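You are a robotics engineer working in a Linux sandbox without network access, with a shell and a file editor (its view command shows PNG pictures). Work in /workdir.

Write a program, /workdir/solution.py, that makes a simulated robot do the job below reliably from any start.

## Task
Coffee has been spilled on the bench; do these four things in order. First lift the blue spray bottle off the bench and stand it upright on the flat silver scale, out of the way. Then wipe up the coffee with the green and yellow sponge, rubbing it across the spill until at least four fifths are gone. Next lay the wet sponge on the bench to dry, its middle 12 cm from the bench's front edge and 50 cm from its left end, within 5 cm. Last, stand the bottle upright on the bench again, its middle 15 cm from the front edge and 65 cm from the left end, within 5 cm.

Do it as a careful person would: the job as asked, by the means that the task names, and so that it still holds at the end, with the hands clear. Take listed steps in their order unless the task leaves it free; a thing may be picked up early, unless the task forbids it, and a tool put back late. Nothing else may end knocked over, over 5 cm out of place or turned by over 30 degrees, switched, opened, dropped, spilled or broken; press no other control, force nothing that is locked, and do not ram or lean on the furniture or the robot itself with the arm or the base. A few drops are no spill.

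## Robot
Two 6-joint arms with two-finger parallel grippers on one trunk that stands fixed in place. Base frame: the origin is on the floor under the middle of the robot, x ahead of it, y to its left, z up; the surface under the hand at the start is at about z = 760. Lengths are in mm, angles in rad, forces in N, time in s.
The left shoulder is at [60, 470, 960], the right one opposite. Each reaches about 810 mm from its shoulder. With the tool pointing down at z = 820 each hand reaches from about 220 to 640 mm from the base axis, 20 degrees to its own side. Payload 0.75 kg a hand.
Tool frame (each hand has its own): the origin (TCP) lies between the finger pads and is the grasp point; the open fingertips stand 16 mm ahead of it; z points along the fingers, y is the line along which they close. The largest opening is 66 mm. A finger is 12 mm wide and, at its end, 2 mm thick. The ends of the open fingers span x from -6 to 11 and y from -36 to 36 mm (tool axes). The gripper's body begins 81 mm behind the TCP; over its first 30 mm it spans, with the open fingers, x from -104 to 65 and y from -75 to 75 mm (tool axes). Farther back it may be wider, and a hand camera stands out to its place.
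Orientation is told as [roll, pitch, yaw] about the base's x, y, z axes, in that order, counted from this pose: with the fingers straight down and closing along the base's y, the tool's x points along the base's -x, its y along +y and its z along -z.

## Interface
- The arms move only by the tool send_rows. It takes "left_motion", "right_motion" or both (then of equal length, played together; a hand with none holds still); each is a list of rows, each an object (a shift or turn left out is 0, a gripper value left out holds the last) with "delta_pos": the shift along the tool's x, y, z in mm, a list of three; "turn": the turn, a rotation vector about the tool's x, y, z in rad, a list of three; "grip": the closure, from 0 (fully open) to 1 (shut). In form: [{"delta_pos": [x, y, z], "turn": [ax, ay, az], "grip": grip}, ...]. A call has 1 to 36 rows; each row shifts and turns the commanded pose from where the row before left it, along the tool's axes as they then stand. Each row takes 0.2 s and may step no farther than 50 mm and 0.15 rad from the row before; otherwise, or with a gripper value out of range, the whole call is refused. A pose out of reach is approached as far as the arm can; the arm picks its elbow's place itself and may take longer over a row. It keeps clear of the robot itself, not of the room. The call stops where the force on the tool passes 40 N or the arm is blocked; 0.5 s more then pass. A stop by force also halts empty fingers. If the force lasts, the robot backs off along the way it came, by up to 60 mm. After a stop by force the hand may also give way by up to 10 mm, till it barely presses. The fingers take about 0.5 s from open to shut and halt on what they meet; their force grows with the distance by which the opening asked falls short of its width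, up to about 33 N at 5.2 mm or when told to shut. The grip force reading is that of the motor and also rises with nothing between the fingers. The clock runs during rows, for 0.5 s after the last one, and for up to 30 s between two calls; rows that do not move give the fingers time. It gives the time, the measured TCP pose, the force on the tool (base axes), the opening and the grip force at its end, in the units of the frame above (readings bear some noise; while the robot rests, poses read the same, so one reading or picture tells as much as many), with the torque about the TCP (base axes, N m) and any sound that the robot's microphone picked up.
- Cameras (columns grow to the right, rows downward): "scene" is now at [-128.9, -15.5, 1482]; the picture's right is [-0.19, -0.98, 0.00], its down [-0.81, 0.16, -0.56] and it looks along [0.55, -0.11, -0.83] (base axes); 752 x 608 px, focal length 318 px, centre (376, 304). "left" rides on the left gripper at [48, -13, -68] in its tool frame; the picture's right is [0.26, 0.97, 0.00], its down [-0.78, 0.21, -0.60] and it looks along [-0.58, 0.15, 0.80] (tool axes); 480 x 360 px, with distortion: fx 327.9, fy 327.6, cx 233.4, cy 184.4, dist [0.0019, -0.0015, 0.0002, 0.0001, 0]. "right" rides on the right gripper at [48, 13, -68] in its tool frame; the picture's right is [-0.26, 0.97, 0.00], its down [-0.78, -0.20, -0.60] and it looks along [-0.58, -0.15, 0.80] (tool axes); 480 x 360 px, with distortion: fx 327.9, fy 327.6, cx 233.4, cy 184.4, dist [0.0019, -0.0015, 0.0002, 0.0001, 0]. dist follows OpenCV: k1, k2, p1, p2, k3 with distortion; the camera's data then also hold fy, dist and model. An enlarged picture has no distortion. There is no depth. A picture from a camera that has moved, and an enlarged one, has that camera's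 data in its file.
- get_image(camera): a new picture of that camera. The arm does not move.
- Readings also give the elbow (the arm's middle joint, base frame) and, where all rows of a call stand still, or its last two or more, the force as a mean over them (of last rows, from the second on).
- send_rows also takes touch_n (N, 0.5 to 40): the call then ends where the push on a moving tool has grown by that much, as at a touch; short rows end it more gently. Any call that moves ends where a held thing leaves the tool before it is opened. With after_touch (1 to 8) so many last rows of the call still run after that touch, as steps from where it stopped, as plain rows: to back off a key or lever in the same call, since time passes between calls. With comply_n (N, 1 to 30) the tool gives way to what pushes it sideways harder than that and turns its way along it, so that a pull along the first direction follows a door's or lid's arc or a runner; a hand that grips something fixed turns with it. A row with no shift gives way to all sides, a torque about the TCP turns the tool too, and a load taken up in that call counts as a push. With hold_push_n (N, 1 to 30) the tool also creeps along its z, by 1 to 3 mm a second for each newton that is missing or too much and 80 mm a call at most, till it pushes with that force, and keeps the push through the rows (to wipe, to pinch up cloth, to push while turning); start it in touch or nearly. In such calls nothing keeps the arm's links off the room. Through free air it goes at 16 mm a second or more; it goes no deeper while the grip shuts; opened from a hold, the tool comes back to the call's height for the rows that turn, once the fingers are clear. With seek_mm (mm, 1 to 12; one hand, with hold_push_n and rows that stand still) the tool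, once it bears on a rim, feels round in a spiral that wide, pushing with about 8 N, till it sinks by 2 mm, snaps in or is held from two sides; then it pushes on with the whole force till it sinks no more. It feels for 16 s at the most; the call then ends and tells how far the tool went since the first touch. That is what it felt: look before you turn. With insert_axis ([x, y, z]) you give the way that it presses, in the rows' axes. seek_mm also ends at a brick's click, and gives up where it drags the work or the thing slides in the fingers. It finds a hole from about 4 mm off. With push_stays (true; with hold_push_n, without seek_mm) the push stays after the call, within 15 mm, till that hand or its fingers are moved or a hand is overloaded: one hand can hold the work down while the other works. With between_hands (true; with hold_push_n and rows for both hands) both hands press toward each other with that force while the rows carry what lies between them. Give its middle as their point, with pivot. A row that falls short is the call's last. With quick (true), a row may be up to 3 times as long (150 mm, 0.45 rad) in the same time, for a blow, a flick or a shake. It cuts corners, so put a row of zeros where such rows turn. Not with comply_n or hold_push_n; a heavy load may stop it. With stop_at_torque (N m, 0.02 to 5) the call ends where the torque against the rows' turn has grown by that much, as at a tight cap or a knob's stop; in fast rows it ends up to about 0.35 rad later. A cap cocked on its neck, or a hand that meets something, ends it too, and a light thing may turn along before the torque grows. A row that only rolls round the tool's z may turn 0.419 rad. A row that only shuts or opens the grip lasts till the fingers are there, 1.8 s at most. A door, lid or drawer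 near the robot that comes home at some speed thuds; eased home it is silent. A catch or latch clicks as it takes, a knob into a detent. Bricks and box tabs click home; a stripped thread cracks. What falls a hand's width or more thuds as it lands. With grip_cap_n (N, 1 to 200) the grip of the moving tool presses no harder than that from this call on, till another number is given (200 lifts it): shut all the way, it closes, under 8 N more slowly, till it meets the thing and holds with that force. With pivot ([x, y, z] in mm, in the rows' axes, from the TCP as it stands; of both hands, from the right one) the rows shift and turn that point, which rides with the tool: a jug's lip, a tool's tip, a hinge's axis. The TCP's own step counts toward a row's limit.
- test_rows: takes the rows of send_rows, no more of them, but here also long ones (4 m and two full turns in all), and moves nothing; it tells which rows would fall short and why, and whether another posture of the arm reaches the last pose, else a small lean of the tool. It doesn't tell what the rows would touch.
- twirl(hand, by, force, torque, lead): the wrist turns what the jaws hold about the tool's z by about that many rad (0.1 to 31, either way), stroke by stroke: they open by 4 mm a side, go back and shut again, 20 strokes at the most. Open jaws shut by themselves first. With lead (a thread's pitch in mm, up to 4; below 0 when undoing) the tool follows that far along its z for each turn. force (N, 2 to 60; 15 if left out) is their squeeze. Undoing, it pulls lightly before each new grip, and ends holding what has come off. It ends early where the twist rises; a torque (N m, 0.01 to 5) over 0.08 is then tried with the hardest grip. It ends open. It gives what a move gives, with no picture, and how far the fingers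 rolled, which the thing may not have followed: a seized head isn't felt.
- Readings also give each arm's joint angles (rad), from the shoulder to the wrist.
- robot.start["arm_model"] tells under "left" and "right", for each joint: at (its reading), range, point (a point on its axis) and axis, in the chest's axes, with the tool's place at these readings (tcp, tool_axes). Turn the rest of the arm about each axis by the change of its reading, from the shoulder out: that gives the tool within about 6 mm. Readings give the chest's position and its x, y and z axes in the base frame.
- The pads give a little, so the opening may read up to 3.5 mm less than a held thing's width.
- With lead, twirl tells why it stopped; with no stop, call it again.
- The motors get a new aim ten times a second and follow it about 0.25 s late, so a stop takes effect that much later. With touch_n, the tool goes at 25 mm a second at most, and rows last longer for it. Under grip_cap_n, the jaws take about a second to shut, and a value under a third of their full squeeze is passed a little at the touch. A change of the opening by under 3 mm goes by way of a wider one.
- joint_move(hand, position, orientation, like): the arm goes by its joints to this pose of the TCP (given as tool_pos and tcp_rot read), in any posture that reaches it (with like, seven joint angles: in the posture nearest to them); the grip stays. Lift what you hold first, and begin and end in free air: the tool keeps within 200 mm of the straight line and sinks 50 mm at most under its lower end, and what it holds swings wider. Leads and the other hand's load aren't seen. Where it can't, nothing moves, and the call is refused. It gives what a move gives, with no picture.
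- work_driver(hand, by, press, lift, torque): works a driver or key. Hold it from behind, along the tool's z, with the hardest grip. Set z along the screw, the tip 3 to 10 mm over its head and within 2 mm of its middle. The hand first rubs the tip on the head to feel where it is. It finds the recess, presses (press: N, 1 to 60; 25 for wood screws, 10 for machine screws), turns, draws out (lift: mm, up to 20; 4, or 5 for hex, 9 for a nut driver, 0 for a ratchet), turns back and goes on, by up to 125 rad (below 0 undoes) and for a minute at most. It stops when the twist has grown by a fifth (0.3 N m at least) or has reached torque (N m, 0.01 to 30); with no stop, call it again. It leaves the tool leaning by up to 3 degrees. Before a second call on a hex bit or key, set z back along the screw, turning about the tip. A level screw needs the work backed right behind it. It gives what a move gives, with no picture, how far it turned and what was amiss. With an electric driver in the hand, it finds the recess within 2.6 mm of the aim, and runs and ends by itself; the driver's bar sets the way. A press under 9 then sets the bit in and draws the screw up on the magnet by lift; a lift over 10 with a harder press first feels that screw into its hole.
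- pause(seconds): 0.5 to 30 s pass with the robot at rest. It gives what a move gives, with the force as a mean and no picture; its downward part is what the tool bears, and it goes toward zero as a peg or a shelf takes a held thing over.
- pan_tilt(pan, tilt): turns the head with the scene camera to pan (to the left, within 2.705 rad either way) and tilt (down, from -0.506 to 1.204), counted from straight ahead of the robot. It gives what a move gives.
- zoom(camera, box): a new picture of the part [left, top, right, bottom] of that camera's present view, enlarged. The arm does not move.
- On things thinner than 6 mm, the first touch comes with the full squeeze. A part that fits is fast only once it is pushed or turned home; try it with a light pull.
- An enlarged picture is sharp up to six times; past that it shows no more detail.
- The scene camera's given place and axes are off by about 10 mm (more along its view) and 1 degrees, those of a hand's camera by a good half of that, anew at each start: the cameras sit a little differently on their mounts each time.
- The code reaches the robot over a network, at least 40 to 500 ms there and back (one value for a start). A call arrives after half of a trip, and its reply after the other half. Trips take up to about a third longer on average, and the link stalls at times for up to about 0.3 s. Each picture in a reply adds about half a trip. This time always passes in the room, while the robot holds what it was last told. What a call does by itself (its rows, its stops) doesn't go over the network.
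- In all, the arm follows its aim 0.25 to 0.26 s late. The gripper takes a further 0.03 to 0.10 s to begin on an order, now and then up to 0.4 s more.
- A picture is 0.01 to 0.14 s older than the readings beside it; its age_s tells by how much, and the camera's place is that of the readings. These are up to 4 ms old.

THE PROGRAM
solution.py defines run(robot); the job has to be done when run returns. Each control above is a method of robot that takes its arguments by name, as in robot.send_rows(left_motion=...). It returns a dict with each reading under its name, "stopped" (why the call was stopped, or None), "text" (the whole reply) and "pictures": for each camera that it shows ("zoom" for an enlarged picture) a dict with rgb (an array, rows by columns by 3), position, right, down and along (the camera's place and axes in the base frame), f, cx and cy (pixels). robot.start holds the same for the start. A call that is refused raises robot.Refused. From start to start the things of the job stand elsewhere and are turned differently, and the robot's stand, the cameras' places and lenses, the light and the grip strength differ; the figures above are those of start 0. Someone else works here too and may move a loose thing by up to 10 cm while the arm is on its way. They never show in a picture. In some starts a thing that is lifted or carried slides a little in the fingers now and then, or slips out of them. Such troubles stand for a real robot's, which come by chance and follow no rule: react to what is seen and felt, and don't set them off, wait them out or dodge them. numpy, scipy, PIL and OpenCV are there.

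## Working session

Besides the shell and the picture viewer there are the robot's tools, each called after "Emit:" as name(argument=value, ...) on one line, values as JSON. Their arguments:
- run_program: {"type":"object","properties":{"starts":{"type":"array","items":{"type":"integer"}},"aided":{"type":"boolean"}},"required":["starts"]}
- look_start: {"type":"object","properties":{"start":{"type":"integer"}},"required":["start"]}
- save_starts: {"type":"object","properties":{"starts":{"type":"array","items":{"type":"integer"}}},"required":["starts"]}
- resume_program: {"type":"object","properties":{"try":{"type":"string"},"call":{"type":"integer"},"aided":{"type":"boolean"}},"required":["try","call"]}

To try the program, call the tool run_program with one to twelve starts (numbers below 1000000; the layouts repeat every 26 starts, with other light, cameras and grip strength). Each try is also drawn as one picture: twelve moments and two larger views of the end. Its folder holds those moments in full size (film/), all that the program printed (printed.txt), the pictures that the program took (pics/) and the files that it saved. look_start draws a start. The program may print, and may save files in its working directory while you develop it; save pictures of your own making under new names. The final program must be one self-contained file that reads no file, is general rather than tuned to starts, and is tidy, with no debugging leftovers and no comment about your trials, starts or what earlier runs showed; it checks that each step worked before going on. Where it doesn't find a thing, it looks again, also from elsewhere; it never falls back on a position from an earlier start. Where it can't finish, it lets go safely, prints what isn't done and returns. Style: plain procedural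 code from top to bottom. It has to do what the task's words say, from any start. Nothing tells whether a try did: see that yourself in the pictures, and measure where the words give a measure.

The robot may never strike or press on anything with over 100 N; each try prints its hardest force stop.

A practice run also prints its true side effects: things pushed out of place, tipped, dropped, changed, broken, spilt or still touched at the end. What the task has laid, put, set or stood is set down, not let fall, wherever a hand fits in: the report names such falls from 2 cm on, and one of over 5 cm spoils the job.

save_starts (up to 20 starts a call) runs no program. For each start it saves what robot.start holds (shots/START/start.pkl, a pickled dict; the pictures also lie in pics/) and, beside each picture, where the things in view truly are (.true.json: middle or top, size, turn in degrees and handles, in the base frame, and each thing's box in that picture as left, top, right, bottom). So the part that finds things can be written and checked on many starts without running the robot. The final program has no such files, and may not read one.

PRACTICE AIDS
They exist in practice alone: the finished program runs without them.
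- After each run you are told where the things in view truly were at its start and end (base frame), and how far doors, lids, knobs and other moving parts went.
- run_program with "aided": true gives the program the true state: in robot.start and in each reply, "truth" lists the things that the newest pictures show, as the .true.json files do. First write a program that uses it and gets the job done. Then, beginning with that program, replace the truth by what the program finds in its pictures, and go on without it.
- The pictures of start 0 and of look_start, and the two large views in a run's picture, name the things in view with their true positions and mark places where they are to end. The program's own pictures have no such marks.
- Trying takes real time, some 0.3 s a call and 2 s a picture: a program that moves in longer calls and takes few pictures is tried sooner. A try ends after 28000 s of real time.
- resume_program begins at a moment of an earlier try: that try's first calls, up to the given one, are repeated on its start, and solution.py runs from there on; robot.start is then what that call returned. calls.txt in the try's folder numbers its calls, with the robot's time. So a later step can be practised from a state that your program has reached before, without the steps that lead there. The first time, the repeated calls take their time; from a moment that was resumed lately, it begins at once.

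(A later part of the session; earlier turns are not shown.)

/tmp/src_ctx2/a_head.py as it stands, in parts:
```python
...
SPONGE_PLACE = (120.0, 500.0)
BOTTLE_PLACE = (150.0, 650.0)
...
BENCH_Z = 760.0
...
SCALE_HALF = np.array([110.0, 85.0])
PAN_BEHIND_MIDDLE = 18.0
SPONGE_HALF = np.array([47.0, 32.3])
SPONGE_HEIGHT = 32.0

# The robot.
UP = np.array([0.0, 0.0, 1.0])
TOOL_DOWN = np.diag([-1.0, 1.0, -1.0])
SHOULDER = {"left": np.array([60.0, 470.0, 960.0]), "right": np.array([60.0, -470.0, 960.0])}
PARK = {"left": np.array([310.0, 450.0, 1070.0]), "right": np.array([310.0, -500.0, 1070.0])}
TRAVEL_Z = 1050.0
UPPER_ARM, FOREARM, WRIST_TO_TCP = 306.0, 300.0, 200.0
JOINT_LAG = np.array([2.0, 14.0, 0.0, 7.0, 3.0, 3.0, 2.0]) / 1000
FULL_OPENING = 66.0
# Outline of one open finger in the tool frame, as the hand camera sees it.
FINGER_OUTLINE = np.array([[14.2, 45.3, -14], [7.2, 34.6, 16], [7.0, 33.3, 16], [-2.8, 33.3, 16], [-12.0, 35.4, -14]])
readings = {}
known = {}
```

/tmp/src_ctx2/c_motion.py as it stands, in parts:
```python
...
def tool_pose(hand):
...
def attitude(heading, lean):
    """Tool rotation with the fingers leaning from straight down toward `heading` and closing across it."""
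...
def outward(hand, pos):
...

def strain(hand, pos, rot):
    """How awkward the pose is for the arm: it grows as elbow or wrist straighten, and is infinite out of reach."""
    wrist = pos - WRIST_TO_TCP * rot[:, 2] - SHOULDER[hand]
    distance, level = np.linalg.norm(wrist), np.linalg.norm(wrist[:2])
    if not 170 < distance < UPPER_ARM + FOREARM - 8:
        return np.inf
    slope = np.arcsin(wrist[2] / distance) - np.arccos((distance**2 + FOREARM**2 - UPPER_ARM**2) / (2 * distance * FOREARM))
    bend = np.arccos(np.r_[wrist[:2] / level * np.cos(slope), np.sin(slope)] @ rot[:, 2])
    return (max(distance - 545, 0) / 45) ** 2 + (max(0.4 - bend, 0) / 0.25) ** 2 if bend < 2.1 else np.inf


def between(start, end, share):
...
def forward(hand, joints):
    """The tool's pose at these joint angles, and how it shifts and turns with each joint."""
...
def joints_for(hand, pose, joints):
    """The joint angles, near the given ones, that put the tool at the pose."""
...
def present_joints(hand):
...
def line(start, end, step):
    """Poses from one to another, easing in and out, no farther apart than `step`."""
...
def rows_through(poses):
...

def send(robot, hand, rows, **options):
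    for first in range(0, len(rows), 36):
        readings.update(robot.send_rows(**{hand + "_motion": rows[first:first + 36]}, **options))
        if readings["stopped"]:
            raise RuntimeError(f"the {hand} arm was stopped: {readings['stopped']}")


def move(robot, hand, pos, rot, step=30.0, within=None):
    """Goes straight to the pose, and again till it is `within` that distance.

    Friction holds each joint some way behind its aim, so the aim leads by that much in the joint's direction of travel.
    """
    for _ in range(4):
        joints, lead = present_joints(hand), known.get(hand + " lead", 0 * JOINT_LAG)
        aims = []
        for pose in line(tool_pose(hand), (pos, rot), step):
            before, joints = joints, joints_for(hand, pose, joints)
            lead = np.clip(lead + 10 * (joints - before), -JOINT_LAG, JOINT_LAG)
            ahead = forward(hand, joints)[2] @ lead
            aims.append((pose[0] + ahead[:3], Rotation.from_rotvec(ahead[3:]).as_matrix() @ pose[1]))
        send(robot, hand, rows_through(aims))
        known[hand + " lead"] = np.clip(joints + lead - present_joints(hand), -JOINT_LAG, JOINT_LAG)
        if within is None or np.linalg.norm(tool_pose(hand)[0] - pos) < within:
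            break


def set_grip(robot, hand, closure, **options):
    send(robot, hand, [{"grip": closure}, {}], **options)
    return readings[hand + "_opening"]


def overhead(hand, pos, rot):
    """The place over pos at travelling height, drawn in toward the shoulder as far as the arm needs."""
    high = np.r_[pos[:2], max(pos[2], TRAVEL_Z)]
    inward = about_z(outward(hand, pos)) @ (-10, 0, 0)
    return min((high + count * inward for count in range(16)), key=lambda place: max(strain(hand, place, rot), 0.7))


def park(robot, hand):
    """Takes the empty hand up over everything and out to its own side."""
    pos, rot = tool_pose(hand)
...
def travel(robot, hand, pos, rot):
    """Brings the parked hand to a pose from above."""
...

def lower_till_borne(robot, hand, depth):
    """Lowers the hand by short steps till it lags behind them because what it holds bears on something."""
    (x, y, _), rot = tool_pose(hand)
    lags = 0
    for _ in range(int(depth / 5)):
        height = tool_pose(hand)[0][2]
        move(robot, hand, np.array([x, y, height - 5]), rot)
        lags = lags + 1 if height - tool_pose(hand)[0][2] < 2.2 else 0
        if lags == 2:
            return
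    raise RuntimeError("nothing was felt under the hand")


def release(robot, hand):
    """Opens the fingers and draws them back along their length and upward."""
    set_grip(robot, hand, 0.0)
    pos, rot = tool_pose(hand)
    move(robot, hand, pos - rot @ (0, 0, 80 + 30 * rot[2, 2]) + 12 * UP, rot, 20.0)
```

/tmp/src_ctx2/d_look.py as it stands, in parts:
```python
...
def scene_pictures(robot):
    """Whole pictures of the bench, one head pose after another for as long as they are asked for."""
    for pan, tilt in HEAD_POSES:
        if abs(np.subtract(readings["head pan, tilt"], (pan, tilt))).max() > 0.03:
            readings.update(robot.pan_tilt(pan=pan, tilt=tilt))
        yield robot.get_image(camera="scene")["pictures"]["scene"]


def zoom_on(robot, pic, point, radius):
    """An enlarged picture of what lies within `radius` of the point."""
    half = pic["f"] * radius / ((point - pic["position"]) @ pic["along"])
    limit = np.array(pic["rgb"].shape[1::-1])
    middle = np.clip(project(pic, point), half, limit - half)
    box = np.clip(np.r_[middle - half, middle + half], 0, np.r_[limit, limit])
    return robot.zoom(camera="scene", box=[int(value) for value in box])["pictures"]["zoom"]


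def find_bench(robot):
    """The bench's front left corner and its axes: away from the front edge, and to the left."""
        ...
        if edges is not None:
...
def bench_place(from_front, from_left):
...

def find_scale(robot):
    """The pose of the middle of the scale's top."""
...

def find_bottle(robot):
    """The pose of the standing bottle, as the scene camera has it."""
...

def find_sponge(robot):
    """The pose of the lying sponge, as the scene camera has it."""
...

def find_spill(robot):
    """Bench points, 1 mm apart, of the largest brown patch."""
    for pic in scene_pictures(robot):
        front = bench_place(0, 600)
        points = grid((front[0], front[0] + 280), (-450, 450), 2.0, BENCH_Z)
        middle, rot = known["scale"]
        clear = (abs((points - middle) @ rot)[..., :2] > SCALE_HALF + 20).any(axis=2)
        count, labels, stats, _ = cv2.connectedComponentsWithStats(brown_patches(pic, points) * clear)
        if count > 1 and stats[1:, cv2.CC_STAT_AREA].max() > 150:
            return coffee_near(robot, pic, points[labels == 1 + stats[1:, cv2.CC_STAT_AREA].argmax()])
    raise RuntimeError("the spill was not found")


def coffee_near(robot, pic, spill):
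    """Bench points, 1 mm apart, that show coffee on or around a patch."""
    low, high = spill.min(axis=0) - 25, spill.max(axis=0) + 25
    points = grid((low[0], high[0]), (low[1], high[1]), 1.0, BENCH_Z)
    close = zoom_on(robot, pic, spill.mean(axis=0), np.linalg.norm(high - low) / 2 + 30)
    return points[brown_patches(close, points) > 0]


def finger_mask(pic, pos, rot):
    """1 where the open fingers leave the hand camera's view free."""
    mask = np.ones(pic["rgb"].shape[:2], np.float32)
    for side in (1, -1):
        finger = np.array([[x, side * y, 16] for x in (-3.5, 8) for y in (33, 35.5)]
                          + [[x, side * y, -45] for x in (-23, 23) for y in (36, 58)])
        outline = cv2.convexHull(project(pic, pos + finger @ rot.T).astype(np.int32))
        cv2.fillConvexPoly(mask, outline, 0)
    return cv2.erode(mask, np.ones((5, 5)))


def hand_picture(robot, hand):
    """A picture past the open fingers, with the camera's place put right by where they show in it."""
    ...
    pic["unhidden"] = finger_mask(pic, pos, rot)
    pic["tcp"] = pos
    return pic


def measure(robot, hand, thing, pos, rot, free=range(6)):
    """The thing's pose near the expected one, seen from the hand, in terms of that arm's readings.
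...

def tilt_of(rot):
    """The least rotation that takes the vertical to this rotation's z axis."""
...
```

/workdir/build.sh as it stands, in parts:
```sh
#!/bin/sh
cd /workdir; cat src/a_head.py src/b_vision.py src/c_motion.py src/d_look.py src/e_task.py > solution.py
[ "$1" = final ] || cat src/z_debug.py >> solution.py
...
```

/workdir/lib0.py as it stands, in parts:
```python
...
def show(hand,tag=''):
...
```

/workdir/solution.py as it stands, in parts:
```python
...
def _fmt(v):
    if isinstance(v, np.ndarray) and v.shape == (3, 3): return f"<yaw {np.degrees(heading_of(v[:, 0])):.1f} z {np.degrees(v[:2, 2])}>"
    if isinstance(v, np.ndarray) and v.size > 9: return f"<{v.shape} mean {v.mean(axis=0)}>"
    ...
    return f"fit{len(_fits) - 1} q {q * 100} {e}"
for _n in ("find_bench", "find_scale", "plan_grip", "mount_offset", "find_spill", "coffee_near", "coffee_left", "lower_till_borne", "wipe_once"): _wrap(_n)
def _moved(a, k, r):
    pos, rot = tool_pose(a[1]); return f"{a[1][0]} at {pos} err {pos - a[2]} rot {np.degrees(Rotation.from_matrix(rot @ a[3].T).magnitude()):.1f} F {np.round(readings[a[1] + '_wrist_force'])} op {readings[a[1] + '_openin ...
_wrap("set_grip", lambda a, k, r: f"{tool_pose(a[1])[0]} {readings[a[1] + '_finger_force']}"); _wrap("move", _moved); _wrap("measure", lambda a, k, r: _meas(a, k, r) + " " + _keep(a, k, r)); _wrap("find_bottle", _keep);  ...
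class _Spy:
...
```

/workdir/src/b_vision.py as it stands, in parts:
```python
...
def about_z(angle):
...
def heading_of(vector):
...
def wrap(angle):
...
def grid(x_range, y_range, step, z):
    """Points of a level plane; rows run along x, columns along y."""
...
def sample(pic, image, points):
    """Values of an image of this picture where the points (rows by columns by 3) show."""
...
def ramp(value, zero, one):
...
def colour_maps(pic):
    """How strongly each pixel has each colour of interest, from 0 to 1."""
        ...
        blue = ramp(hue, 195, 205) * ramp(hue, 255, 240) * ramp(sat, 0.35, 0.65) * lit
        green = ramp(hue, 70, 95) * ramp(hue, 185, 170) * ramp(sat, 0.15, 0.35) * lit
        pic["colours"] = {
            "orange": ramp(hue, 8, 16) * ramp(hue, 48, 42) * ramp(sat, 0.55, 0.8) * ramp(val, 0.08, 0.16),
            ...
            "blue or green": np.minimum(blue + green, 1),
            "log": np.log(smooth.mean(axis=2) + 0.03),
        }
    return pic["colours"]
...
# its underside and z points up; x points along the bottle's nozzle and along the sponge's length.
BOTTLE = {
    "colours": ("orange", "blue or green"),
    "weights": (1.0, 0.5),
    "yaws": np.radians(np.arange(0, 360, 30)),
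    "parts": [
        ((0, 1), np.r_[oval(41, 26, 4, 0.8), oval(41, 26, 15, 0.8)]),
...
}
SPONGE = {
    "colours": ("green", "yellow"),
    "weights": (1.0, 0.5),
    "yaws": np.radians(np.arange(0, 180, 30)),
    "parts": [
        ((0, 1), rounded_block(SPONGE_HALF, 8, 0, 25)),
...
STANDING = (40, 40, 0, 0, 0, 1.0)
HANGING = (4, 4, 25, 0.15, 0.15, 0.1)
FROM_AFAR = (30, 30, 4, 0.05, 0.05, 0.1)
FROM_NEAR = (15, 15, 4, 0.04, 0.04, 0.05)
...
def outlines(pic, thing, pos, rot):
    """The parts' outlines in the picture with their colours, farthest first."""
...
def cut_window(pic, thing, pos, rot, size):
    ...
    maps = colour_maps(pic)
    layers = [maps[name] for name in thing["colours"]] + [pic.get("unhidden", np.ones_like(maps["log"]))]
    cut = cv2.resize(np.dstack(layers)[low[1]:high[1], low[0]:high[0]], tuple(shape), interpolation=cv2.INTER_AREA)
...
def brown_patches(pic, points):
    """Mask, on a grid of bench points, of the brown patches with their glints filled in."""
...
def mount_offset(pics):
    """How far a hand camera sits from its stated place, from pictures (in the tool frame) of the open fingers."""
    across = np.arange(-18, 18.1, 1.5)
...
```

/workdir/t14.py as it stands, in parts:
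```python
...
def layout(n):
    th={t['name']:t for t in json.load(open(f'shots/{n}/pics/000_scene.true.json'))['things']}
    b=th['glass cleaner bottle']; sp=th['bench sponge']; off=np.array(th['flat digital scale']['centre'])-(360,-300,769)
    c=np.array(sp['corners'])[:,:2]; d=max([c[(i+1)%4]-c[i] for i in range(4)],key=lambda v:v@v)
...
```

View /tmp/s.png

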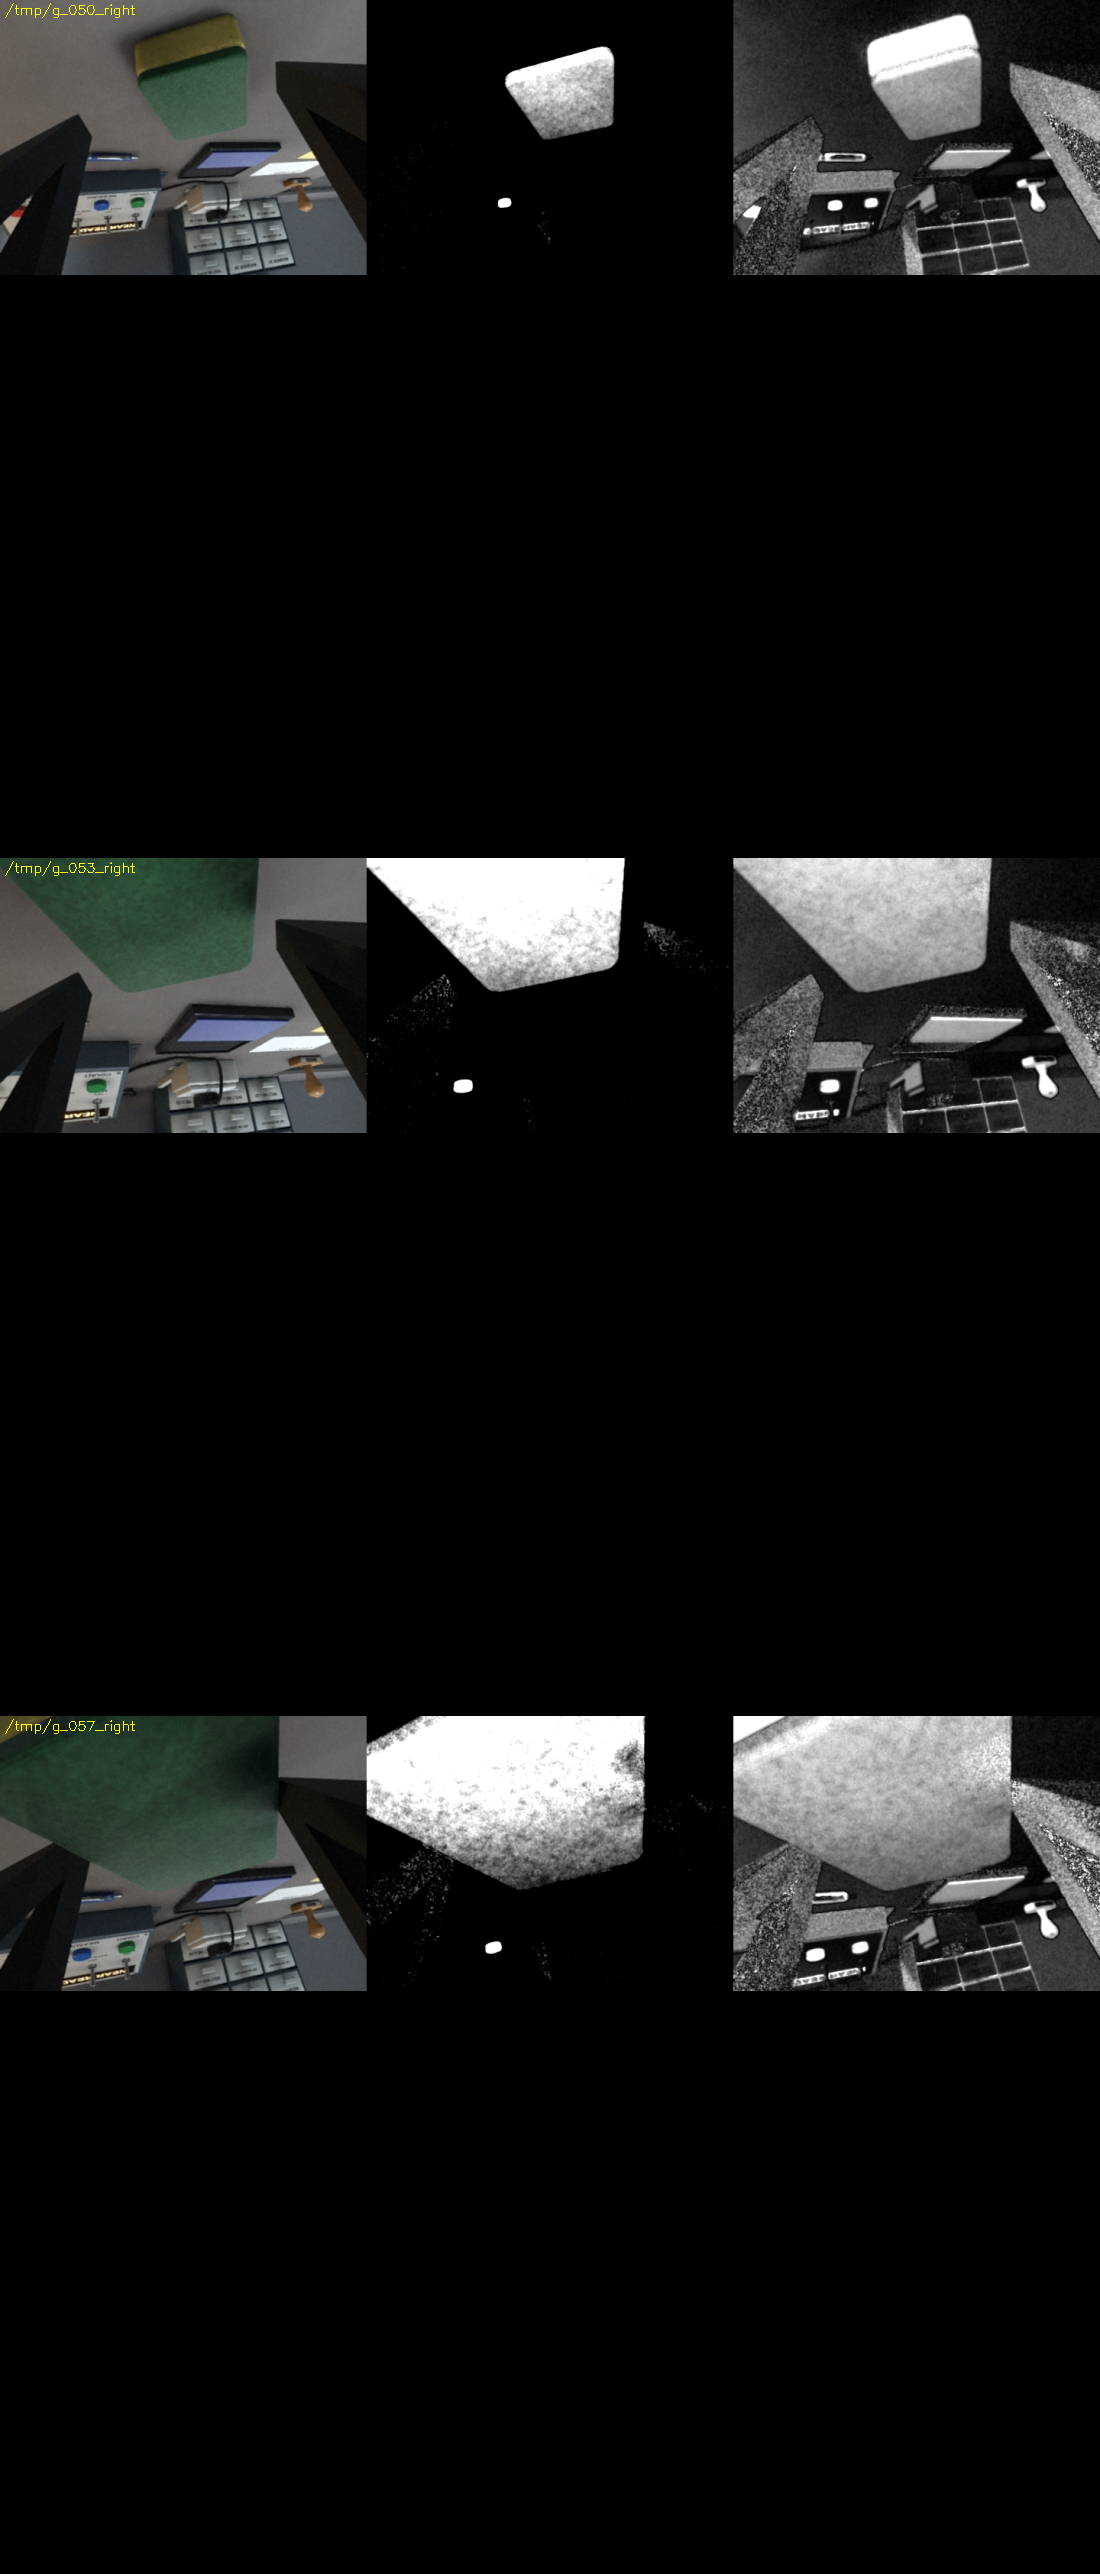

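```bash
cd /workdir; cat > sheet.py <<'E'
import sys,cv2,numpy as np
out,cols,w=sys.argv[1],int(sys.argv[2]),int(sys.argv[3]); ims=[]
for f in sys.argv[4:]:
    im=cv2.imread(f); im=cv2.resize(im,(w,int(im.shape[0]*w/im.shape[1])),interpolation=cv2.INTER_AREA)
    cv2.putText(im,f.replace('runs/','').replace('pics/','').replace('start','s').rsplit('.',1)[0],(3,12),0,.4,(0,255,255),1); ims.append(im)
rows=[]
for i in range(0,len(ims),cols):
    r=ims[i:i+cols]; h=max(x.shape[0] for x in r); row=np.zeros((h,cols*w,3),np.uint8)
    for j,x in enumerate(r): row[:x.shape[0],j*w:(j+1)*w]=x
    rows.append(row)
cv2.imwrite(out,np.vstack(rows))
E
python3 - <<'E'
p='src/b_vision.py'; s=open(p).read()
s=s.replace('''        green = ramp(hue, 70, 95) * ramp(hue, 185, 170) * ramp(sat, 0.15, 0.35) * lit
''','''        green = ramp(hue, 70, 95) * ramp(hue, 185, 170) * ramp(sat, 0.11, 0.22) * lit
''')
s=s.replace('''            "log": np.log(smooth.mean(axis=2) + 0.03),
''','''            "saturation": sat,
            "log": np.log(smooth.mean(axis=2) + 0.03),
''')
open(p,'w').write(s)

p='src/c_motion.py'; s=open(p).read()
s=s.replace('''def strain(hand, pos, rot):''','''def wrist_from_shoulder(hand, pos, rot):
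    return pos - WRIST_TO_TCP * rot[:, 2] - SHOULDER[hand]


def strain(hand, pos, rot):''')
s=s.replace("    wrist = pos - WRIST_TO_TCP * rot[:, 2] - SHOULDER[hand]\n","    wrist = wrist_from_shoulder(hand, pos, rot)\n")
s=s.replace("(max(distance - 545, 0) / 45) ** 2","(max(distance - 480, 0) / 80) ** 2")
a=s.index('def send('); b=s.index('def set_grip(')
s=s[:a]+'''def send(robot, hand, rows, **options):
    for first in range(0, len(rows), 36):
        readings.update(robot.send_rows(**{hand + "_motion": rows[first:first + 36]}, **options))
        if readings["stopped"]:
            known[hand + " lead"] = 0 * JOINT_LAG
            raise RuntimeError(f"the {hand} arm was stopped: {readings['stopped']}")


def follow(robot, hand, poses):
    """Takes the tool through the poses, the first of which is its present one.

    Friction holds each joint some way behind its aim, so the aim leads by that much in the joint's direction of travel.
    """
    joints, lead = present_joints(hand), known.get(hand + " lead", 0 * JOINT_LAG)
    aims = []
    for pose in poses:
        before, joints = joints, joints_for(hand, pose, joints)
        lead = np.clip(lead + 10 * (joints - before), -JOINT_LAG, JOINT_LAG)
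        ahead = forward(hand, joints)[2] @ lead
        aims.append((pose[0] + ahead[:3], Rotation.from_rotvec(ahead[3:]).as_matrix() @ pose[1]))
    send(robot, hand, rows_through(aims))
    known[hand + " lead"] = np.clip(joints + lead - present_joints(hand), -JOINT_LAG, JOINT_LAG)


def stretched(hand, pos, rot):
    return np.linalg.norm(wrist_from_shoulder(hand, pos, rot)) > 525


def move(robot, hand, pos, rot, step=30.0, within=np.inf):
    """Goes straight to the pose, and again till it is `within` that distance.

    On a stretched arm the joints' friction reads as a large force, so there it goes slowly, and after
    a stop by force it eases off upward and tries again, more slowly still.
    """
    stops = 0
    for _ in range(4):
        slow = stretched(hand, pos, rot) or stretched(hand, *tool_pose(hand))
        try:
            follow(robot, hand, line(tool_pose(hand), (pos, rot), min(step, 16.0 / (1 + 1.5 * stops)) if slow else step))
        except RuntimeError:
            stops += 1
            if stops == 3 or not slow or "force" not in readings["stopped"]:
                raise
            here, turned = tool_pose(hand)
            send(robot, hand, rows_through(line((here, turned), (here + 8 * UP, turned), 3.0)))
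            continue
        if np.linalg.norm(tool_pose(hand)[0] - pos) < within:
            break


'''+s[b:]
s=s.replace("key=lambda place: max(strain(hand, place, rot), 0.7))","key=lambda place: max(strain(hand, place, rot), 0.6))")
a=s.index('def release(')
s=s[:a]+'''def release(robot, hand):
    """Opens the fingers and draws them back along their length and upward."""
    set_grip(robot, hand, 0.0)
    pos, rot = tool_pose(hand)
    if pos[2] < TRAVEL_Z - 30:
        move(robot, hand, pos - rot @ (0, 0, 80 + 30 * rot[2, 2]) + 12 * UP, rot, 20.0)


'''
open(p,'w').write(s)

p='src/d_look.py'; s=open(p).read()
s=s.replace('''        yield robot.get_image(camera="scene")["pictures"]["scene"]
''','''        known["scene"] = robot.get_image(camera="scene")["pictures"]["scene"]
        yield known["scene"]
''')
s=s.replace('''def zoom_on(robot, pic, point, radius):
    """An enlarged picture of what lies within `radius` of the point."""
''','''def zoom_on(robot, point, radius):
    """An enlarged picture of what lies within `radius` of the point."""
    pic = known["scene"]
''')
s=s.replace("zoom_on(robot, pic, ","zoom_on(robot, ")
s=s.replace('''def find_sponge(robot):''','''def sight_bottle(robot, pos, rot, spread):
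    """The pose of the bottle in the hand, near the expected one, as the scene camera has it; None if it doesn't show."""
    close = zoom_on(robot, pos + 110 * UP, 190)
    close["pivot"] = pos + rot @ BOTTLE_GRIP
    fit = refine(close, BOTTLE, pos, rot, spread, (30, 60, 120))
    return fit if agreement(close, BOTTLE, *fit)[1] > 0.5 else None


def find_sponge(robot):''')
a=s.index('def find_spill('); b=s.index('def finger_mask(')
s=s[:a]+'''def find_spill(robot):
    """Bench points, 1 mm apart, of the largest brown patch."""
    for pic in scene_pictures(robot):
        front = bench_place(0, 600)
        points = grid((front[0], front[0] + 280), (-450, 450), 2.0, BENCH_Z)
        middle, rot = known["scale"]
        clear = (abs((points - middle) @ rot)[..., :2] > SCALE_HALF + 20).any(axis=2)
        count, labels, stats, _ = cv2.connectedComponentsWithStats(brown_patches(pic, points) * clear)
        if count > 1 and stats[1:, cv2.CC_STAT_AREA].max() > 150:
            close, points = look_at_patch(robot, points[labels == 1 + stats[1:, cv2.CC_STAT_AREA].argmax()])
            return points[brown_patches(close, points) > 0]
    raise RuntimeError("the spill was not found")


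def look_at_patch(robot, patch):
    """An enlarged picture of a patch of the bench, and a grid of points that covers the patch and its surroundings."""
    low, high = patch.min(axis=0) - 15, patch.max(axis=0) + 15
    close = zoom_on(robot, patch.mean(axis=0), np.linalg.norm(high - low) / 2 + 30)
    return close, grid((low[0], high[0]), (low[1], high[1]), 1.0, BENCH_Z)


def coffee_left(robot, spill):
    """The points of the spill that don't yet look like the bare bench around it."""
    close, points = look_at_patch(robot, spill)
    rim = np.concatenate([points[0], points[-1], points[:, 0], points[:, -1]])
    maps = colour_maps(close)
    tint, light = (sample(close, maps[name], spill[None])[0] - np.median(sample(close, maps[name], rim[None]))
                   for name in ("saturation", "log"))
    return spill[(tint > 0.17) | (light < -0.7)]


'''+s[b:]
s=s.replace('''    pic["tcp"] = pos
''','''    pic["pivot"] = pos
''')
a=s.index('def measure('); b=s.index('def tilt_of(')
s=s[:a]+'''def measure(robot, hand, thing, pos, rot, spread):
    """The thing's pose near the expected one, seen from the hand, in terms of that arm's readings.

    The hand is tilted a little from its reading, so the thing seems tilted; its place is put right for that.
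    """
    pic = hand_picture(robot, hand)
    tcp = pic["pivot"]
    found, rot = refine(pic, thing, tcp + tilt_of(rot) @ (pos - tcp), rot, spread, (22, 60, 130))
    shown = agreement(pic, thing, found, rot)
    found = tcp + tilt_of(rot).T @ (found - tcp)
    if shown[0] < 0.6 or rot[2, 2] < np.cos(0.2) or np.linalg.norm(found - pos) > 50:
        raise RuntimeError(f"the {thing['name']} is not where it was seen")
    return found, rot


'''+s[b:]
s=s.rstrip('\n')+'\n\n\n'
open(p,'w').write(s)

p='src/b_vision.py'; s=open(p).read()
s=s.replace('''BOTTLE = {
''','''BOTTLE = {
    "name": "bottle",
''').replace('''SPONGE = {
''','''SPONGE = {
    "name": "sponge",
''')
s=s.rstrip('\n')+'\n\n\n'
open(p,'w').write(s)
p='src/a_head.py'; s=open(p).read()
s=s.replace('''SPONGE_HEIGHT = 32.0
''','''SPONGE_HEIGHT = 32.0

# Where the TCP holds the bottle and where the fingertips hold the sponge, in the things' own frames.
BOTTLE_GRIP = np.array([1.0, 0.0, 206.0])
SPONGE_GRIP = np.array([0.0, 0.0, 11.0])
CARRY_HEIGHT = 42.0
''').replace('''FULL_OPENING = 66.0
''','''FINGERTIPS = np.array([2.0, 0.0, 16.0])
''')
s=s.rstrip('\n')+'\n\n\n'
open(p,'w').write(s)
E
cat > src/e_task.py <<'E'
# ---------------------------------------------------------------- planning a grip

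def crowding(hand, pos, rot, obstacle):
    """Grows as hand or forearm come near an upright obstacle, seen from above."""
    wrist = SHOULDER[hand] + wrist_from_shoulder(hand, pos, rot)
    arm = np.r_[np.linspace(pos, wrist, 3), np.linspace(wrist, SHOULDER[hand], 12)]
    return (max(170 - np.linalg.norm((arm - obstacle)[:, :2], axis=1).min(), 0) / 40) ** 2


def plan_grip(pos, rot, height, leans, destinations, obstacle=None):
    """Hand, turn (0 or pi) and lean for a grip across the thing's y axis, and the tool's heading at its destinations.

    Takes a small lean that leaves the arm at ease all the way, with the TCP at this height over the bench.
    """
    def cost_of(hand, pose):
        return strain(hand, *pose) + (0 if obstacle is None else crowding(hand, *pose, obstacle))

    best = (np.inf, None)
    for hand, flip, lean in itertools.product(SHOULDER, (0.0, np.pi), leans):
        heading = heading_of(rot[:, 0]) + flip
        start = np.r_[pos[:2], BENCH_Z + height], attitude(heading, lean)
        lean_cost = 0.6 * lean / leans[-1]
        if abs(wrap(heading - outward(hand, pos))) > np.radians(110) or lean_cost + cost_of(hand, start) > best[0]:
            continue
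        for aside in np.radians(np.arange(-90, 91, 15)):
            final = outward(hand, destinations[0]) + aside
            ends = [(np.r_[place[:2], start[0][2]], attitude(final, lean)) for place in destinations]
            worst = max(cost_of(hand, between(start, end, share)) for end in ends for share in np.linspace(0, 1, 5))
            cost = lean_cost + worst + 0.12 * abs(wrap(final - heading)) + 0.03 * abs(aside)
            if cost < best[0]:
                best = (cost, (hand, flip, lean, final))
    if best[1] is None:
        raise RuntimeError("neither arm reaches")
    return best[1]


def grip_pose(pos, rot, grip, flip, lean):
    """The point at which the thing is held, and the tool's rotation then."""
    return pos + tilt_of(rot).T @ rot @ grip, rot @ attitude(flip, lean)


def put_back(robot, hand):
    """Sets down what the fingers still hold, where it was last on the bench or the scale."""
    if "rest" in known and 8 < readings[hand + "_opening"] < 63:
        pos, rot = tool_pose(hand)
        move(robot, hand, np.r_[known["rest"][:2], pos[2]], rot, 10.0)
        lower_till_borne(robot, hand, 100)


def let_go(robot):
    """Sets down whatever a hand holds, opens it and parks it."""
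    for hand in SHOULDER:
        if np.linalg.norm(tool_pose(hand)[0] - PARK[hand]) > 30:
            for action in (put_back, release, park):
                try:
                    action(robot, hand)
                except (RuntimeError, robot.Refused) as trouble:
                    print(f"While letting go: {trouble}")
    known.pop("rest", None)
    known.pop("sponge grip", None)


# ---------------------------------------------------------------- the bottle

def bottle_viewpoint(hand, pos, grip_heading):
    """A tool pose, short of the bottle and over its top, from which the hand camera sees all of it."""
    headings = outward(hand, pos) + np.radians(np.arange(-60, 61, 10))
    views = [(pos + about_z(heading) @ (-150, 0, 262), attitude(heading, np.radians(18))) for heading in headings]
    costs = [strain(hand, *view) + 0.2 * abs(wrap(heading - grip_heading)) for view, heading in zip(views, headings)]
    return views[np.argmin(costs)]


def take_bottle(robot, hand, seen, flip, lean):
    """Grips the flat sides of the bottle's head; gives the bottle's pose as the scene camera then has it."""
    travel(robot, hand, *bottle_viewpoint(hand, seen[0], heading_of(seen[1][:, 0]) + flip))
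    pos, rot = measure(robot, hand, BOTTLE, *seen, FROM_AFAR)
    tcp, tool = grip_pose(pos, rot, BOTTLE_GRIP, flip, lean)
    near = tcp + tool @ (35, 0, -55 - 30 * np.sin(lean))
    if near[2] < pos[2] + 245:
        move(robot, hand, np.r_[near[:2], pos[2] + 262], tool, 25.0)
    move(robot, hand, near, tool, 20.0)
    pos, rot = measure(robot, hand, BOTTLE, pos, rot, FROM_NEAR)
    tcp, tool = grip_pose(pos, rot, BOTTLE_GRIP, flip, lean)
    move(robot, hand, tcp, tool, 12.0, within=4.0)
    if not 19 < set_grip(robot, hand, 1.0, grip_cap_n=200) < 29:
        raise RuntimeError("the fingers missed the bottle's head")
    known["rest"] = tool_pose(hand)[0]
    seen = sight_bottle(robot, pos - known["biases"][-1], tilt_of(rot).T @ rot, STANDING) or seen
    known["biases"].append(pos - seen[0])
    return seen


def bottle_in_hand(robot, hand, held, standing):
    """The pose of the bottle that stood at `standing` when the tool, at the pose `held`, took it."""
    if readings[hand + "_opening"] < 15:
        raise RuntimeError("the bottle slipped out of the fingers")
    pos, rot = tool_pose(hand)
    turn = about_z(Rotation.from_matrix(rot @ held[1].T).as_rotvec()[2])
    expected = standing[0] + pos - held[0], turn @ standing[1]
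    return sight_bottle(robot, *expected, HANGING) or expected


def carry_bottle(robot, seen, place):
    """Takes the bottle and stands it on the place (both as the scene camera has them)."""
    hand, flip, lean, final = plan_grip(*seen, BOTTLE_GRIP[2] + CARRY_HEIGHT, np.radians(np.arange(0, 76, 7.5)), [place])
    standing = take_bottle(robot, hand, seen, flip, lean)
    held = tool_pose(hand)
    rise = BENCH_Z + CARRY_HEIGHT - standing[0][2]
    move(robot, hand, held[0] + rise * UP, held[1], 10.0, within=5.0)
    if bottle_in_hand(robot, hand, held, standing)[0][2] < BENCH_Z + CARRY_HEIGHT - 16:
        raise RuntimeError("the bottle slid in the fingers")

    tool = about_z(wrap(final - heading_of(standing[1][:, 0]) - flip)) @ held[1]
    move(robot, hand, held[0] + np.r_[(place - standing[0])[:2], rise], tool, 20.0)
    known["rest"] = tool_pose(hand)[0]
    pos, rot = bottle_in_hand(robot, hand, held, standing)
    if rot[2, 2] < np.cos(0.12):
        tcp, tool = tool_pose(hand)
        move(robot, hand, tcp + max(place[2] + 20 - pos[2], 0) * UP, tilt_of(rot).T @ tool, 10.0)
        pos, rot = bottle_in_hand(robot, hand, held, standing)
    tcp, tool = tool_pose(hand)
    move(robot, hand, tcp + place + 8 * UP - pos, tool, 8.0)
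    lower_till_borne(robot, hand, 50)
    del known["rest"]
    release(robot, hand)
    park(robot, hand)


# ---------------------------------------------------------------- the sponge

# The sponge is as wide as the open fingers, so they roll in: one goes down beside it and nudges it
# till the other clears its far side. Each line is roll, shift across and height over the final pose.
ROLL_IN = ((0.28, 7.5, 42), (0.28, 7.5, 22), (0.28, -2.5, 22), (0.0, -7.0, 12), (0.0, -8.0, 0))


def roll_in_pose(tips, tool, roll, across, height):
    axis = np.cross(tool[:, 1], -UP)
    rolled = Rotation.from_rotvec(roll * axis / np.linalg.norm(axis)).as_matrix() @ tool
    return tips + across * tool[:, 1] + height * UP - rolled @ FINGERTIPS, rolled


def take_sponge(robot, destinations):
    """Grips the sponge across its width and lifts it.

    Notes the hand, the TCP's offset from the lying sponge as the scene camera has it, and the rotation to work with.
    """
    seen = find_sponge(robot)
    hand, flip, lean, final = plan_grip(*seen, 40, np.radians(np.arange(0, 36, 5)), destinations, known["scale"][0])
    tips, tool = grip_pose(seen[0] + known["biases"][-1], seen[1], SPONGE_GRIP, flip, lean)
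    travel(robot, hand, tips + tool @ (25, 0, -130), tool)
    pos, rot = measure(robot, hand, SPONGE, *seen, FROM_AFAR)
    bias = pos - seen[0]
    known["biases"].append(bias)
    if np.linalg.norm(known["biases"][:-1] - bias, axis=1).min() > 22:
        raise RuntimeError("the sponge is not where it was seen")

    tips, tool = grip_pose(pos, rot, SPONGE_GRIP, flip, lean)
    move(robot, hand, tips + 50 * UP + tool @ (12, 0, -25), tool, 15.0)
    pos, rot = measure(robot, hand, SPONGE, pos, rot, FROM_NEAR)
    tips, tool = grip_pose(pos, rot, SPONGE_GRIP, flip, lean)
    for roll, across, height in ROLL_IN:
        move(robot, hand, *roll_in_pose(tips, tool, roll, across, height), 10.0 if height > 30 else 5.0, within=3.0)
    pos, rot = measure(robot, hand, SPONGE, pos + across * tool[:, 1], rot, FROM_NEAR)
    if abs((grip_pose(pos, rot, SPONGE_GRIP, flip, lean)[0] - tool_pose(hand)[0]) @ tool[:, 1]) > 4:
        raise RuntimeError("the fingers are not round the sponge")

    set_grip(robot, hand, 1.0, grip_cap_n=7)
    held, tool = tool_pose(hand)
    known["rest"] = held
    known["sponge grip"] = hand, held - np.r_[(pos - bias)[:2], BENCH_Z], about_z(wrap(final - heading_of(rot[:, 0]) - flip)) @ tool
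    move(robot, hand, held + SPONGE_LIFT * UP, tool, 12.0)
    check_sponge(hand)


def check_sponge(hand):
    if not 34 < readings[hand + "_opening"] < 63:
        raise RuntimeError("the sponge is not properly in the fingers")


def move_sponge(robot, place, height, step):
    """Moves the held sponge to this height over a place on the bench."""
    hand, offset, tool = known["sponge grip"]
    move(robot, hand, place + offset + height * UP, tool, step)
    known["rest"] = tool_pose(hand)[0]
    check_sponge(hand)


def strokes_over(patch):
    """Places for the sponge's middle that rub it to and fro across the whole patch."""
    low, high = np.percentile(patch, (1, 99), axis=0)
    along = (high - low)[0] / 2 + 8
    aside = max((high - low)[1] / 2 - 24, 4)
    corners = [(1, 1), (-1, 1), (1, 0), (-1, -1), (1, -1), (-1, 0), (0, 0)]
    return [(low + high) / 2 + (x * along, y * aside, 0) for x, y in corners]


# ---------------------------------------------------------------- the four steps
# Each looks first. It gives True if its work is seen to be done, and else does it and gives False.

def bottle_to_scale(robot):
    known["scale"] = middle, rot = find_scale(robot)
    pan = middle + PAN_BEHIND_MIDDLE * rot[:, 0]
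    seen = find_bottle(robot)
    if np.linalg.norm(seen[0] - pan) < 30:
        return True
    carry_bottle(robot, seen, pan)
    return False


def wipe_spill(robot):
    if "spill" not in known:
        known["spill"], known["wipes"] = find_spill(robot), 0
    spill, aside = known["spill"], bench_place(*SPONGE_PLACE)
    coffee = coffee_left(robot, spill)
    if known["wipes"] and len(coffee) < 0.06 * len(spill):
        return True
    strokes = strokes_over(coffee if known["wipes"] else spill)
    if "sponge grip" not in known:
        take_sponge(robot, [spill.mean(axis=0), strokes[1], strokes[4], aside])
    press = min(3 + 2.5 * known["wipes"], 9)
    move_sponge(robot, strokes[0], SPONGE_LIFT, 25.0)
    move_sponge(robot, strokes[0], -press, 6.0)
    for place in strokes[1:]:
        move_sponge(robot, place, -press, 14.0)
    known["wipes"] += 1
    move_sponge(robot, strokes[-1], SPONGE_LIFT, 10.0)
    move_sponge(robot, aside + (0, 20, 0), SPONGE_LIFT, 25.0)
    return False


def lay_sponge(robot):
    place = bench_place(*SPONGE_PLACE)
    if "sponge grip" not in known:
        if np.linalg.norm(find_sponge(robot)[0] - place) < 28:
            return True
        take_sponge(robot, [place])
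    move_sponge(robot, place, SPONGE_LIFT, 25.0)
    move_sponge(robot, place, -1, 6.0)
    hand = known.pop("sponge grip")[0]
    del known["rest"]
    release(robot, hand)
    park(robot, hand)
    return False


def bottle_to_bench(robot):
    place = bench_place(*BOTTLE_PLACE)
    seen = find_bottle(robot)
    if np.linalg.norm(seen[0] - place) < 25:
        return True
    carry_bottle(robot, seen, place)
    return False


def survey(robot):
    for hand in SHOULDER:
        park(robot, hand)
    known["bench"] = find_bench(robot)
    return True


STEPS = (
    ("find the bench", survey),
    ("stand the bottle on the scale", bottle_to_scale),
    ("wipe up the coffee", wipe_spill),
    ("lay the sponge in its place", lay_sponge),
    ("stand the bottle in its place", bottle_to_bench),
)


def complete(robot, step):
    """Repeats a step till it is seen to be done; after any trouble the hands let go and it starts afresh."""
    for _ in range(7):
        try:
            if step(robot):
                return True
        except (RuntimeError, robot.Refused) as trouble:
            print(f"Starting afresh, as {trouble}")
            let_go(robot)
    return False


def run(robot):
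    readings.update(robot.start)
    known.clear()
    known.update(arms=robot.start["arm_model"], biases=[np.zeros(3)])
    for number, (_, step) in enumerate(STEPS):
        if not complete(robot, step):
            let_go(robot)
            print("Not done: " + "; ".join(name for name, _ in STEPS[number:]))
            return
    print("All four steps are done.")
E
sed -i 's/^CARRY_HEIGHT = 42.0/CARRY_HEIGHT = 42.0\nSPONGE_LIFT = 24.0/' src/a_head.py
cat > src/z_debug.py <<'E'


# ======== debug tail
import pickle as _pk, time as _time, traceback as _tb
np.set_printoptions(precision=1, suppress=True, linewidth=200)
_log = open("log.txt", "w"); _fits = []; _truth = {}; _calls = [0]
def _p(*a):
    _print(f"[{readings.get('clock', 0):6.1f} c{_calls[0]}]", *a, file=_log, flush=True)
_print = print
def print(*a):
    _p("PRINT", *a); _print(*[str(x)[:110] for x in a])
def _fmt(v):
    if isinstance(v, np.ndarray) and v.shape == (3, 3): return f"<yaw {np.degrees(heading_of(v[:, 0])):.1f} z {np.degrees(v[:2, 2])}>"
    if isinstance(v, np.ndarray) and v.ndim == 2: return f"<{len(v)} mean {v.mean(axis=0) if len(v) else 0}>"
    if isinstance(v, (tuple, list)): return "(" + ", ".join(_fmt(x) for x in v) + ")"
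    if isinstance(v, float): return f"{v:.2f}"
    if isinstance(v, dict): return "{..}"
    return str(v)
def _wrap(name, extra=None):
    if name not in globals(): return
    f = globals()[name]
    def g(*a, **k):
        try: r = f(*a, **k)
        except Exception as e:
            _p(name, "RAISED", repr(e), _keep(a, k, None) if name in ("measure", "find_bottle", "find_sponge") and _last[0] else ""); raise
        x = extra(a, k, r) if extra else ""
        if x is not None: _p(name, "" if r is None else "-> " + _fmt(r), x)
        return r
    globals()[name] = g
def _meas(a, k, r):
    if r is None: return ""
    pos, rot = tool_pose(a[1])
    return f"d {r[0] - a[3]} in tool {(r[0] + (206 if a[2] is BOTTLE else 32) * UP - pos) @ rot}"
_agreement = agreement; _last = [None]; _lastargs = [None]
def agreement(pic, thing, pos, rot):
    r = _agreement(pic, thing, pos, rot); _last[0] = (pic, thing, pos, rot, r); return r
_refine = refine
def refine(pic, thing, pos, rot, spread, *a):
    _lastargs[0] = (pos, rot, spread); return _refine(pic, thing, pos, rot, spread, *a)
def _keep(a, k, r):
    pic, thing, pos, rot, q = _last[0]
    im = np.ascontiguousarray(pic["rgb"][:, :, ::-1])
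    if "unhidden" in pic: im[..., 2] = np.maximum(im[..., 2], 70 * (1 - pic["unhidden"]))
    for c, o in outlines(pic, thing, pos, rot): cv2.polylines(im, [np.round(o * 16).astype(np.int32)], True, (255, 0, 255), 1, cv2.LINE_AA, 4)
    n = len(_fits); cv2.imwrite(f"fit_{n:02d}.jpg", im); _fits.append(0)
    t = _truth.get("glass cleaner bottle" if thing is BOTTLE else "bench sponge"); e = ""
    _pk.dump(dict(pic={x: y for x, y in pic.items() if x != "colours"}, thing=thing["name"], args=_lastargs[0], fit=(pos, rot), truth=t, readings={x: y for x, y in readings.items() if x not in ("pictures", "truth", "text")}), open(f"fit_{n:02d}.pkl", "wb"))
    if t and r is not None: e = f"err {r[0] + (r[1] @ (8.5, 0, 112.5) if thing is BOTTLE and 'unhidden' not in pic else 8.5 * r[1][:, 0] + 112.5 * UP if thing is BOTTLE else 16 * UP) - t['centre']}" + (f" tilt {t['tilt']}" if t.get("tilt") else "")
    return f"fit{n} q {np.round(q * 100)} {e}"
for _n in ("find_bench", "find_scale", "plan_grip", "find_spill", "coffee_left", "lower_till_borne", "let_go"): _wrap(_n)
def _moved(a, k, r):
    pos, rot = tool_pose(a[1]); return f"{a[1][0]} at {pos} err {pos - a[2]} rot {np.degrees(Rotation.from_matrix(rot @ a[3].T).magnitude()):.1f} w {np.linalg.norm(wrist_from_shoulder(a[1], pos, rot)):.0f} F {np.round(readings[a[1] + '_wrist_force'])} op {readings[a[1] + '_opening']}"
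_wrap("send", lambda a, k, r: None)
_wrap("set_grip", lambda a, k, r: f"{tool_pose(a[1])[0]} {readings[a[1] + '_finger_force']}"); _wrap("move", _moved); _wrap("measure", lambda a, k, r: _meas(a, k, r) + " " + _keep(a, k, r)); _wrap("find_bottle", _keep); _wrap("find_sponge", _keep)
_wrap("sight_bottle", lambda a, k, r: ("" if r is None else f"d {r[0] - a[1]} ") + _keep(a, k, r))
class _Spy:
    def __init__(s, r): s.r = r
    def __getattr__(s, n):
        v = getattr(s.r, n)
        if n in ("start", "Refused"): return v
        def g(**k):
            _calls[0] += 1
            r = v(**k)
            for t in r.get("truth") or []: _truth[t["name"]] = t
            return r
        return g
_run = run
def run(robot):
    try: _run(_Spy(robot))
    except Exception: _p(_tb.format_exc()); _print("CRASH")
E
./build.sh
cat > t12.py <<'E'
exec(open('t14.py').read().split("if __name__")[0])
def worst(h,p,z,hd,lean): return np.linalg.norm(wrist_from_shoulder(h,np.r_[p[:2],760+z],attitude(hd,lean)))
for n in range(26):
    off,(P,R),(S,Q),th=layout(n); t=time.time()
    f=lambda r,p,rot,z,ds:f'{r[0][0]} flip{int(r[1]>1)} lean{np.degrees(r[2]):3.0f} fin{np.degrees(r[3]):4.0f} w{worst(r[0],p,z,heading_of(rot[:,0])+r[1],r[2]):.0f} {max(worst(r[0],d,z,r[3],r[2]) for d in ds):.0f}'
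    L=np.radians(np.arange(0,76,7.5)); pan=off+(378,-300,778); g=off+(370,-100,760)
    r=plan_grip(P,R,248,L,[pan]); R2=about_z(r[3]-r[1])
    r2=plan_grip(pan,R2,248,L,[g])
    m=off+(310,-100,760); ds=[m,m+(-37,16,0),m+(37,-16,0),off+(340,50,760)]
    r3=plan_grip(S,Q,40,np.radians(np.arange(0,36,5)),ds,off+(360,-300,778))
    print(n,off[:2],f(r,P,R,248,[pan]),'|',f(r2,pan,R2,248,[g]),'|',f(r3,S,Q,27,ds),f'{time.time()-t:.1f}s')
E
python3 t12.py
```

```text
0 [0. 0.] r flip1 lean 38 fin  73 w480 354 | r flip1 lean 15 fin  65 w406 496 | l flip1 lean 35 fin -36 w276 553 0.6s
1 [0. 0.] r flip0 lean 68 fin 118 w508 424 | r flip0 lean 22 fin  95 w436 491 | l flip0 lean 35 fin -81 w473 544 1.3s
2 [  0. 200.] l flip1 lean 75 fin -76 w380 479 | l flip1 lean 75 fin -80 w479 345 | l flip1 lean  0 fin   4 w377 482 0.4s
3 [  0. 100.] r flip0 lean 60 fin 100 w500 392 | r flip0 lean 38 fin  72 w425 492 | l flip0 lean 15 fin -47 w351 514 0.5s
4 [  0. 100.] r flip0 lean 53 fin  10 w499 337 | r flip0 lean 38 fin  42 w379 492 | l flip1 lean 20 fin -47 w355 498 0.6s
5 [  0. 100.] l flip1 lean 75 fin -50 w421 566 | r flip0 lean 38 fin  72 w481 492 | l flip0 lean 20 fin -77 w381 500 0.7s
6 [0. 0.] r flip0 lean 53 fin 103 w501 393 | r flip0 lean 22 fin  95 w419 491 | l flip0 lean 35 fin -81 w428 544 0.9s
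7 [0. 0.] r flip1 lean 30 fin  13 w488 345 | r flip1 lean 22 fin  20 w370 479 | r flip1 lean 35 fin  26 w545 502 0.9s
8 [0. 0.] r flip0 lean 38 fin 118 w509 433 | r flip0 lean 22 fin  95 w436 491 | l flip1 lean 35 fin -81 w323 544 0.6s
9 [  0. 100.] r flip1 lean 68 fin  -5 w500 339 | r flip1 lean 38 fin  42 w400 492 | l flip1 lean 20 fin -47 w458 498 0.5s
10 [ 50. 150.] l flip1 lean 75 fin -44 w505 546 | r flip1 lean 53 fin  25 w528 529 | l flip1 lean 15 fin -39 w492 501 0.5s
11 [  0. 100.] r flip0 lean 75 fin 100 w514 375 | r flip0 lean 38 fin  72 w425 492 | l flip1 lean 20 fin -47 w389 498 0.7s
12 [0. 0.] r flip1 lean 30 fin  88 w487 391 | r flip1 lean 22 fin  80 w403 479 | r flip1 lean 35 fin  26 w554 502 1.1s
13 [  0. 150.] l flip1 lean 75 fin -78 w415 522 | r flip0 lean 53 fin  74 w424 485 | l flip0 lean 10 fin -89 w407 494 0.7s
14 [ 0. 50.] r flip0 lean 38 fin  80 w481 375 | r flip0 lean 30 fin  69 w392 480 | l flip1 lean 25 fin -64 w440 524 0.5s
15 [ 50. 150.] r flip1 lean 75 fin  71 w508 349 | r flip1 lean 60 fin  70 w379 490 | l flip1 lean 15 fin -54 w447 500 0.4s
16 [  0. 100.] r flip0 lean 53 fin  85 w493 367 | r flip0 lean 38 fin  72 w400 492 | l flip0 lean 20 fin -77 w369 500 0.4s
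17 [0. 0.] r flip0 lean 30 fin  88 w486 391 | r flip0 lean 22 fin  80 w403 479 | l flip0 lean 30 fin -66 w370 553 0.5s
18 [ 50. 150.] r flip0 lean 75 fin  86 w548 390 | r flip0 lean 60 fin  70 w413 490 | l flip1 lean 15 fin -69 w494 502 0.4s
19 [ 50. 150.] r flip1 lean 68 fin  26 w491 337 | r flip1 lean 60 fin  40 w356 490 | l flip0 lean 15 fin -69 w428 502 0.8s
20 [  0. 100.] r flip1 lean 45 fin  85 w496 383 | r flip1 lean 38 fin  72 w400 492 | l flip1 lean 20 fin -47 w464 498 0.7s
21 [  0. 100.] r flip1 lean 53 fin  70 w486 337 | r flip1 lean 38 fin  72 w379 492 | l flip1 lean 20 fin -47 w410 498 0.5s
22 [ 0. 50.] r flip0 lean 60 fin 110 w510 408 | r flip0 lean 30 fin  84 w434 491 | l flip1 lean 30 fin -79 w376 514 0.7s
23 [  0. 100.] l flip1 lean 75 fin -50 w432 566 | r flip0 lean 38 fin  72 w481 492 | l flip1 lean 20 fin -62 w323 496 0.6s
24 [  0. 100.] r flip0 lean 53 fin  85 w493 367 | r flip0 lean 38 fin  72 w400 492 | l flip0 lean 20 fin -77 w376 500 1.1s
25 [  0. 150.] r flip1 lean 68 fin  75 w502 330 | r flip1 lean 53 fin  74 w365 485 | l flip1 lean 10 fin -29 w406 492 0.5s
```

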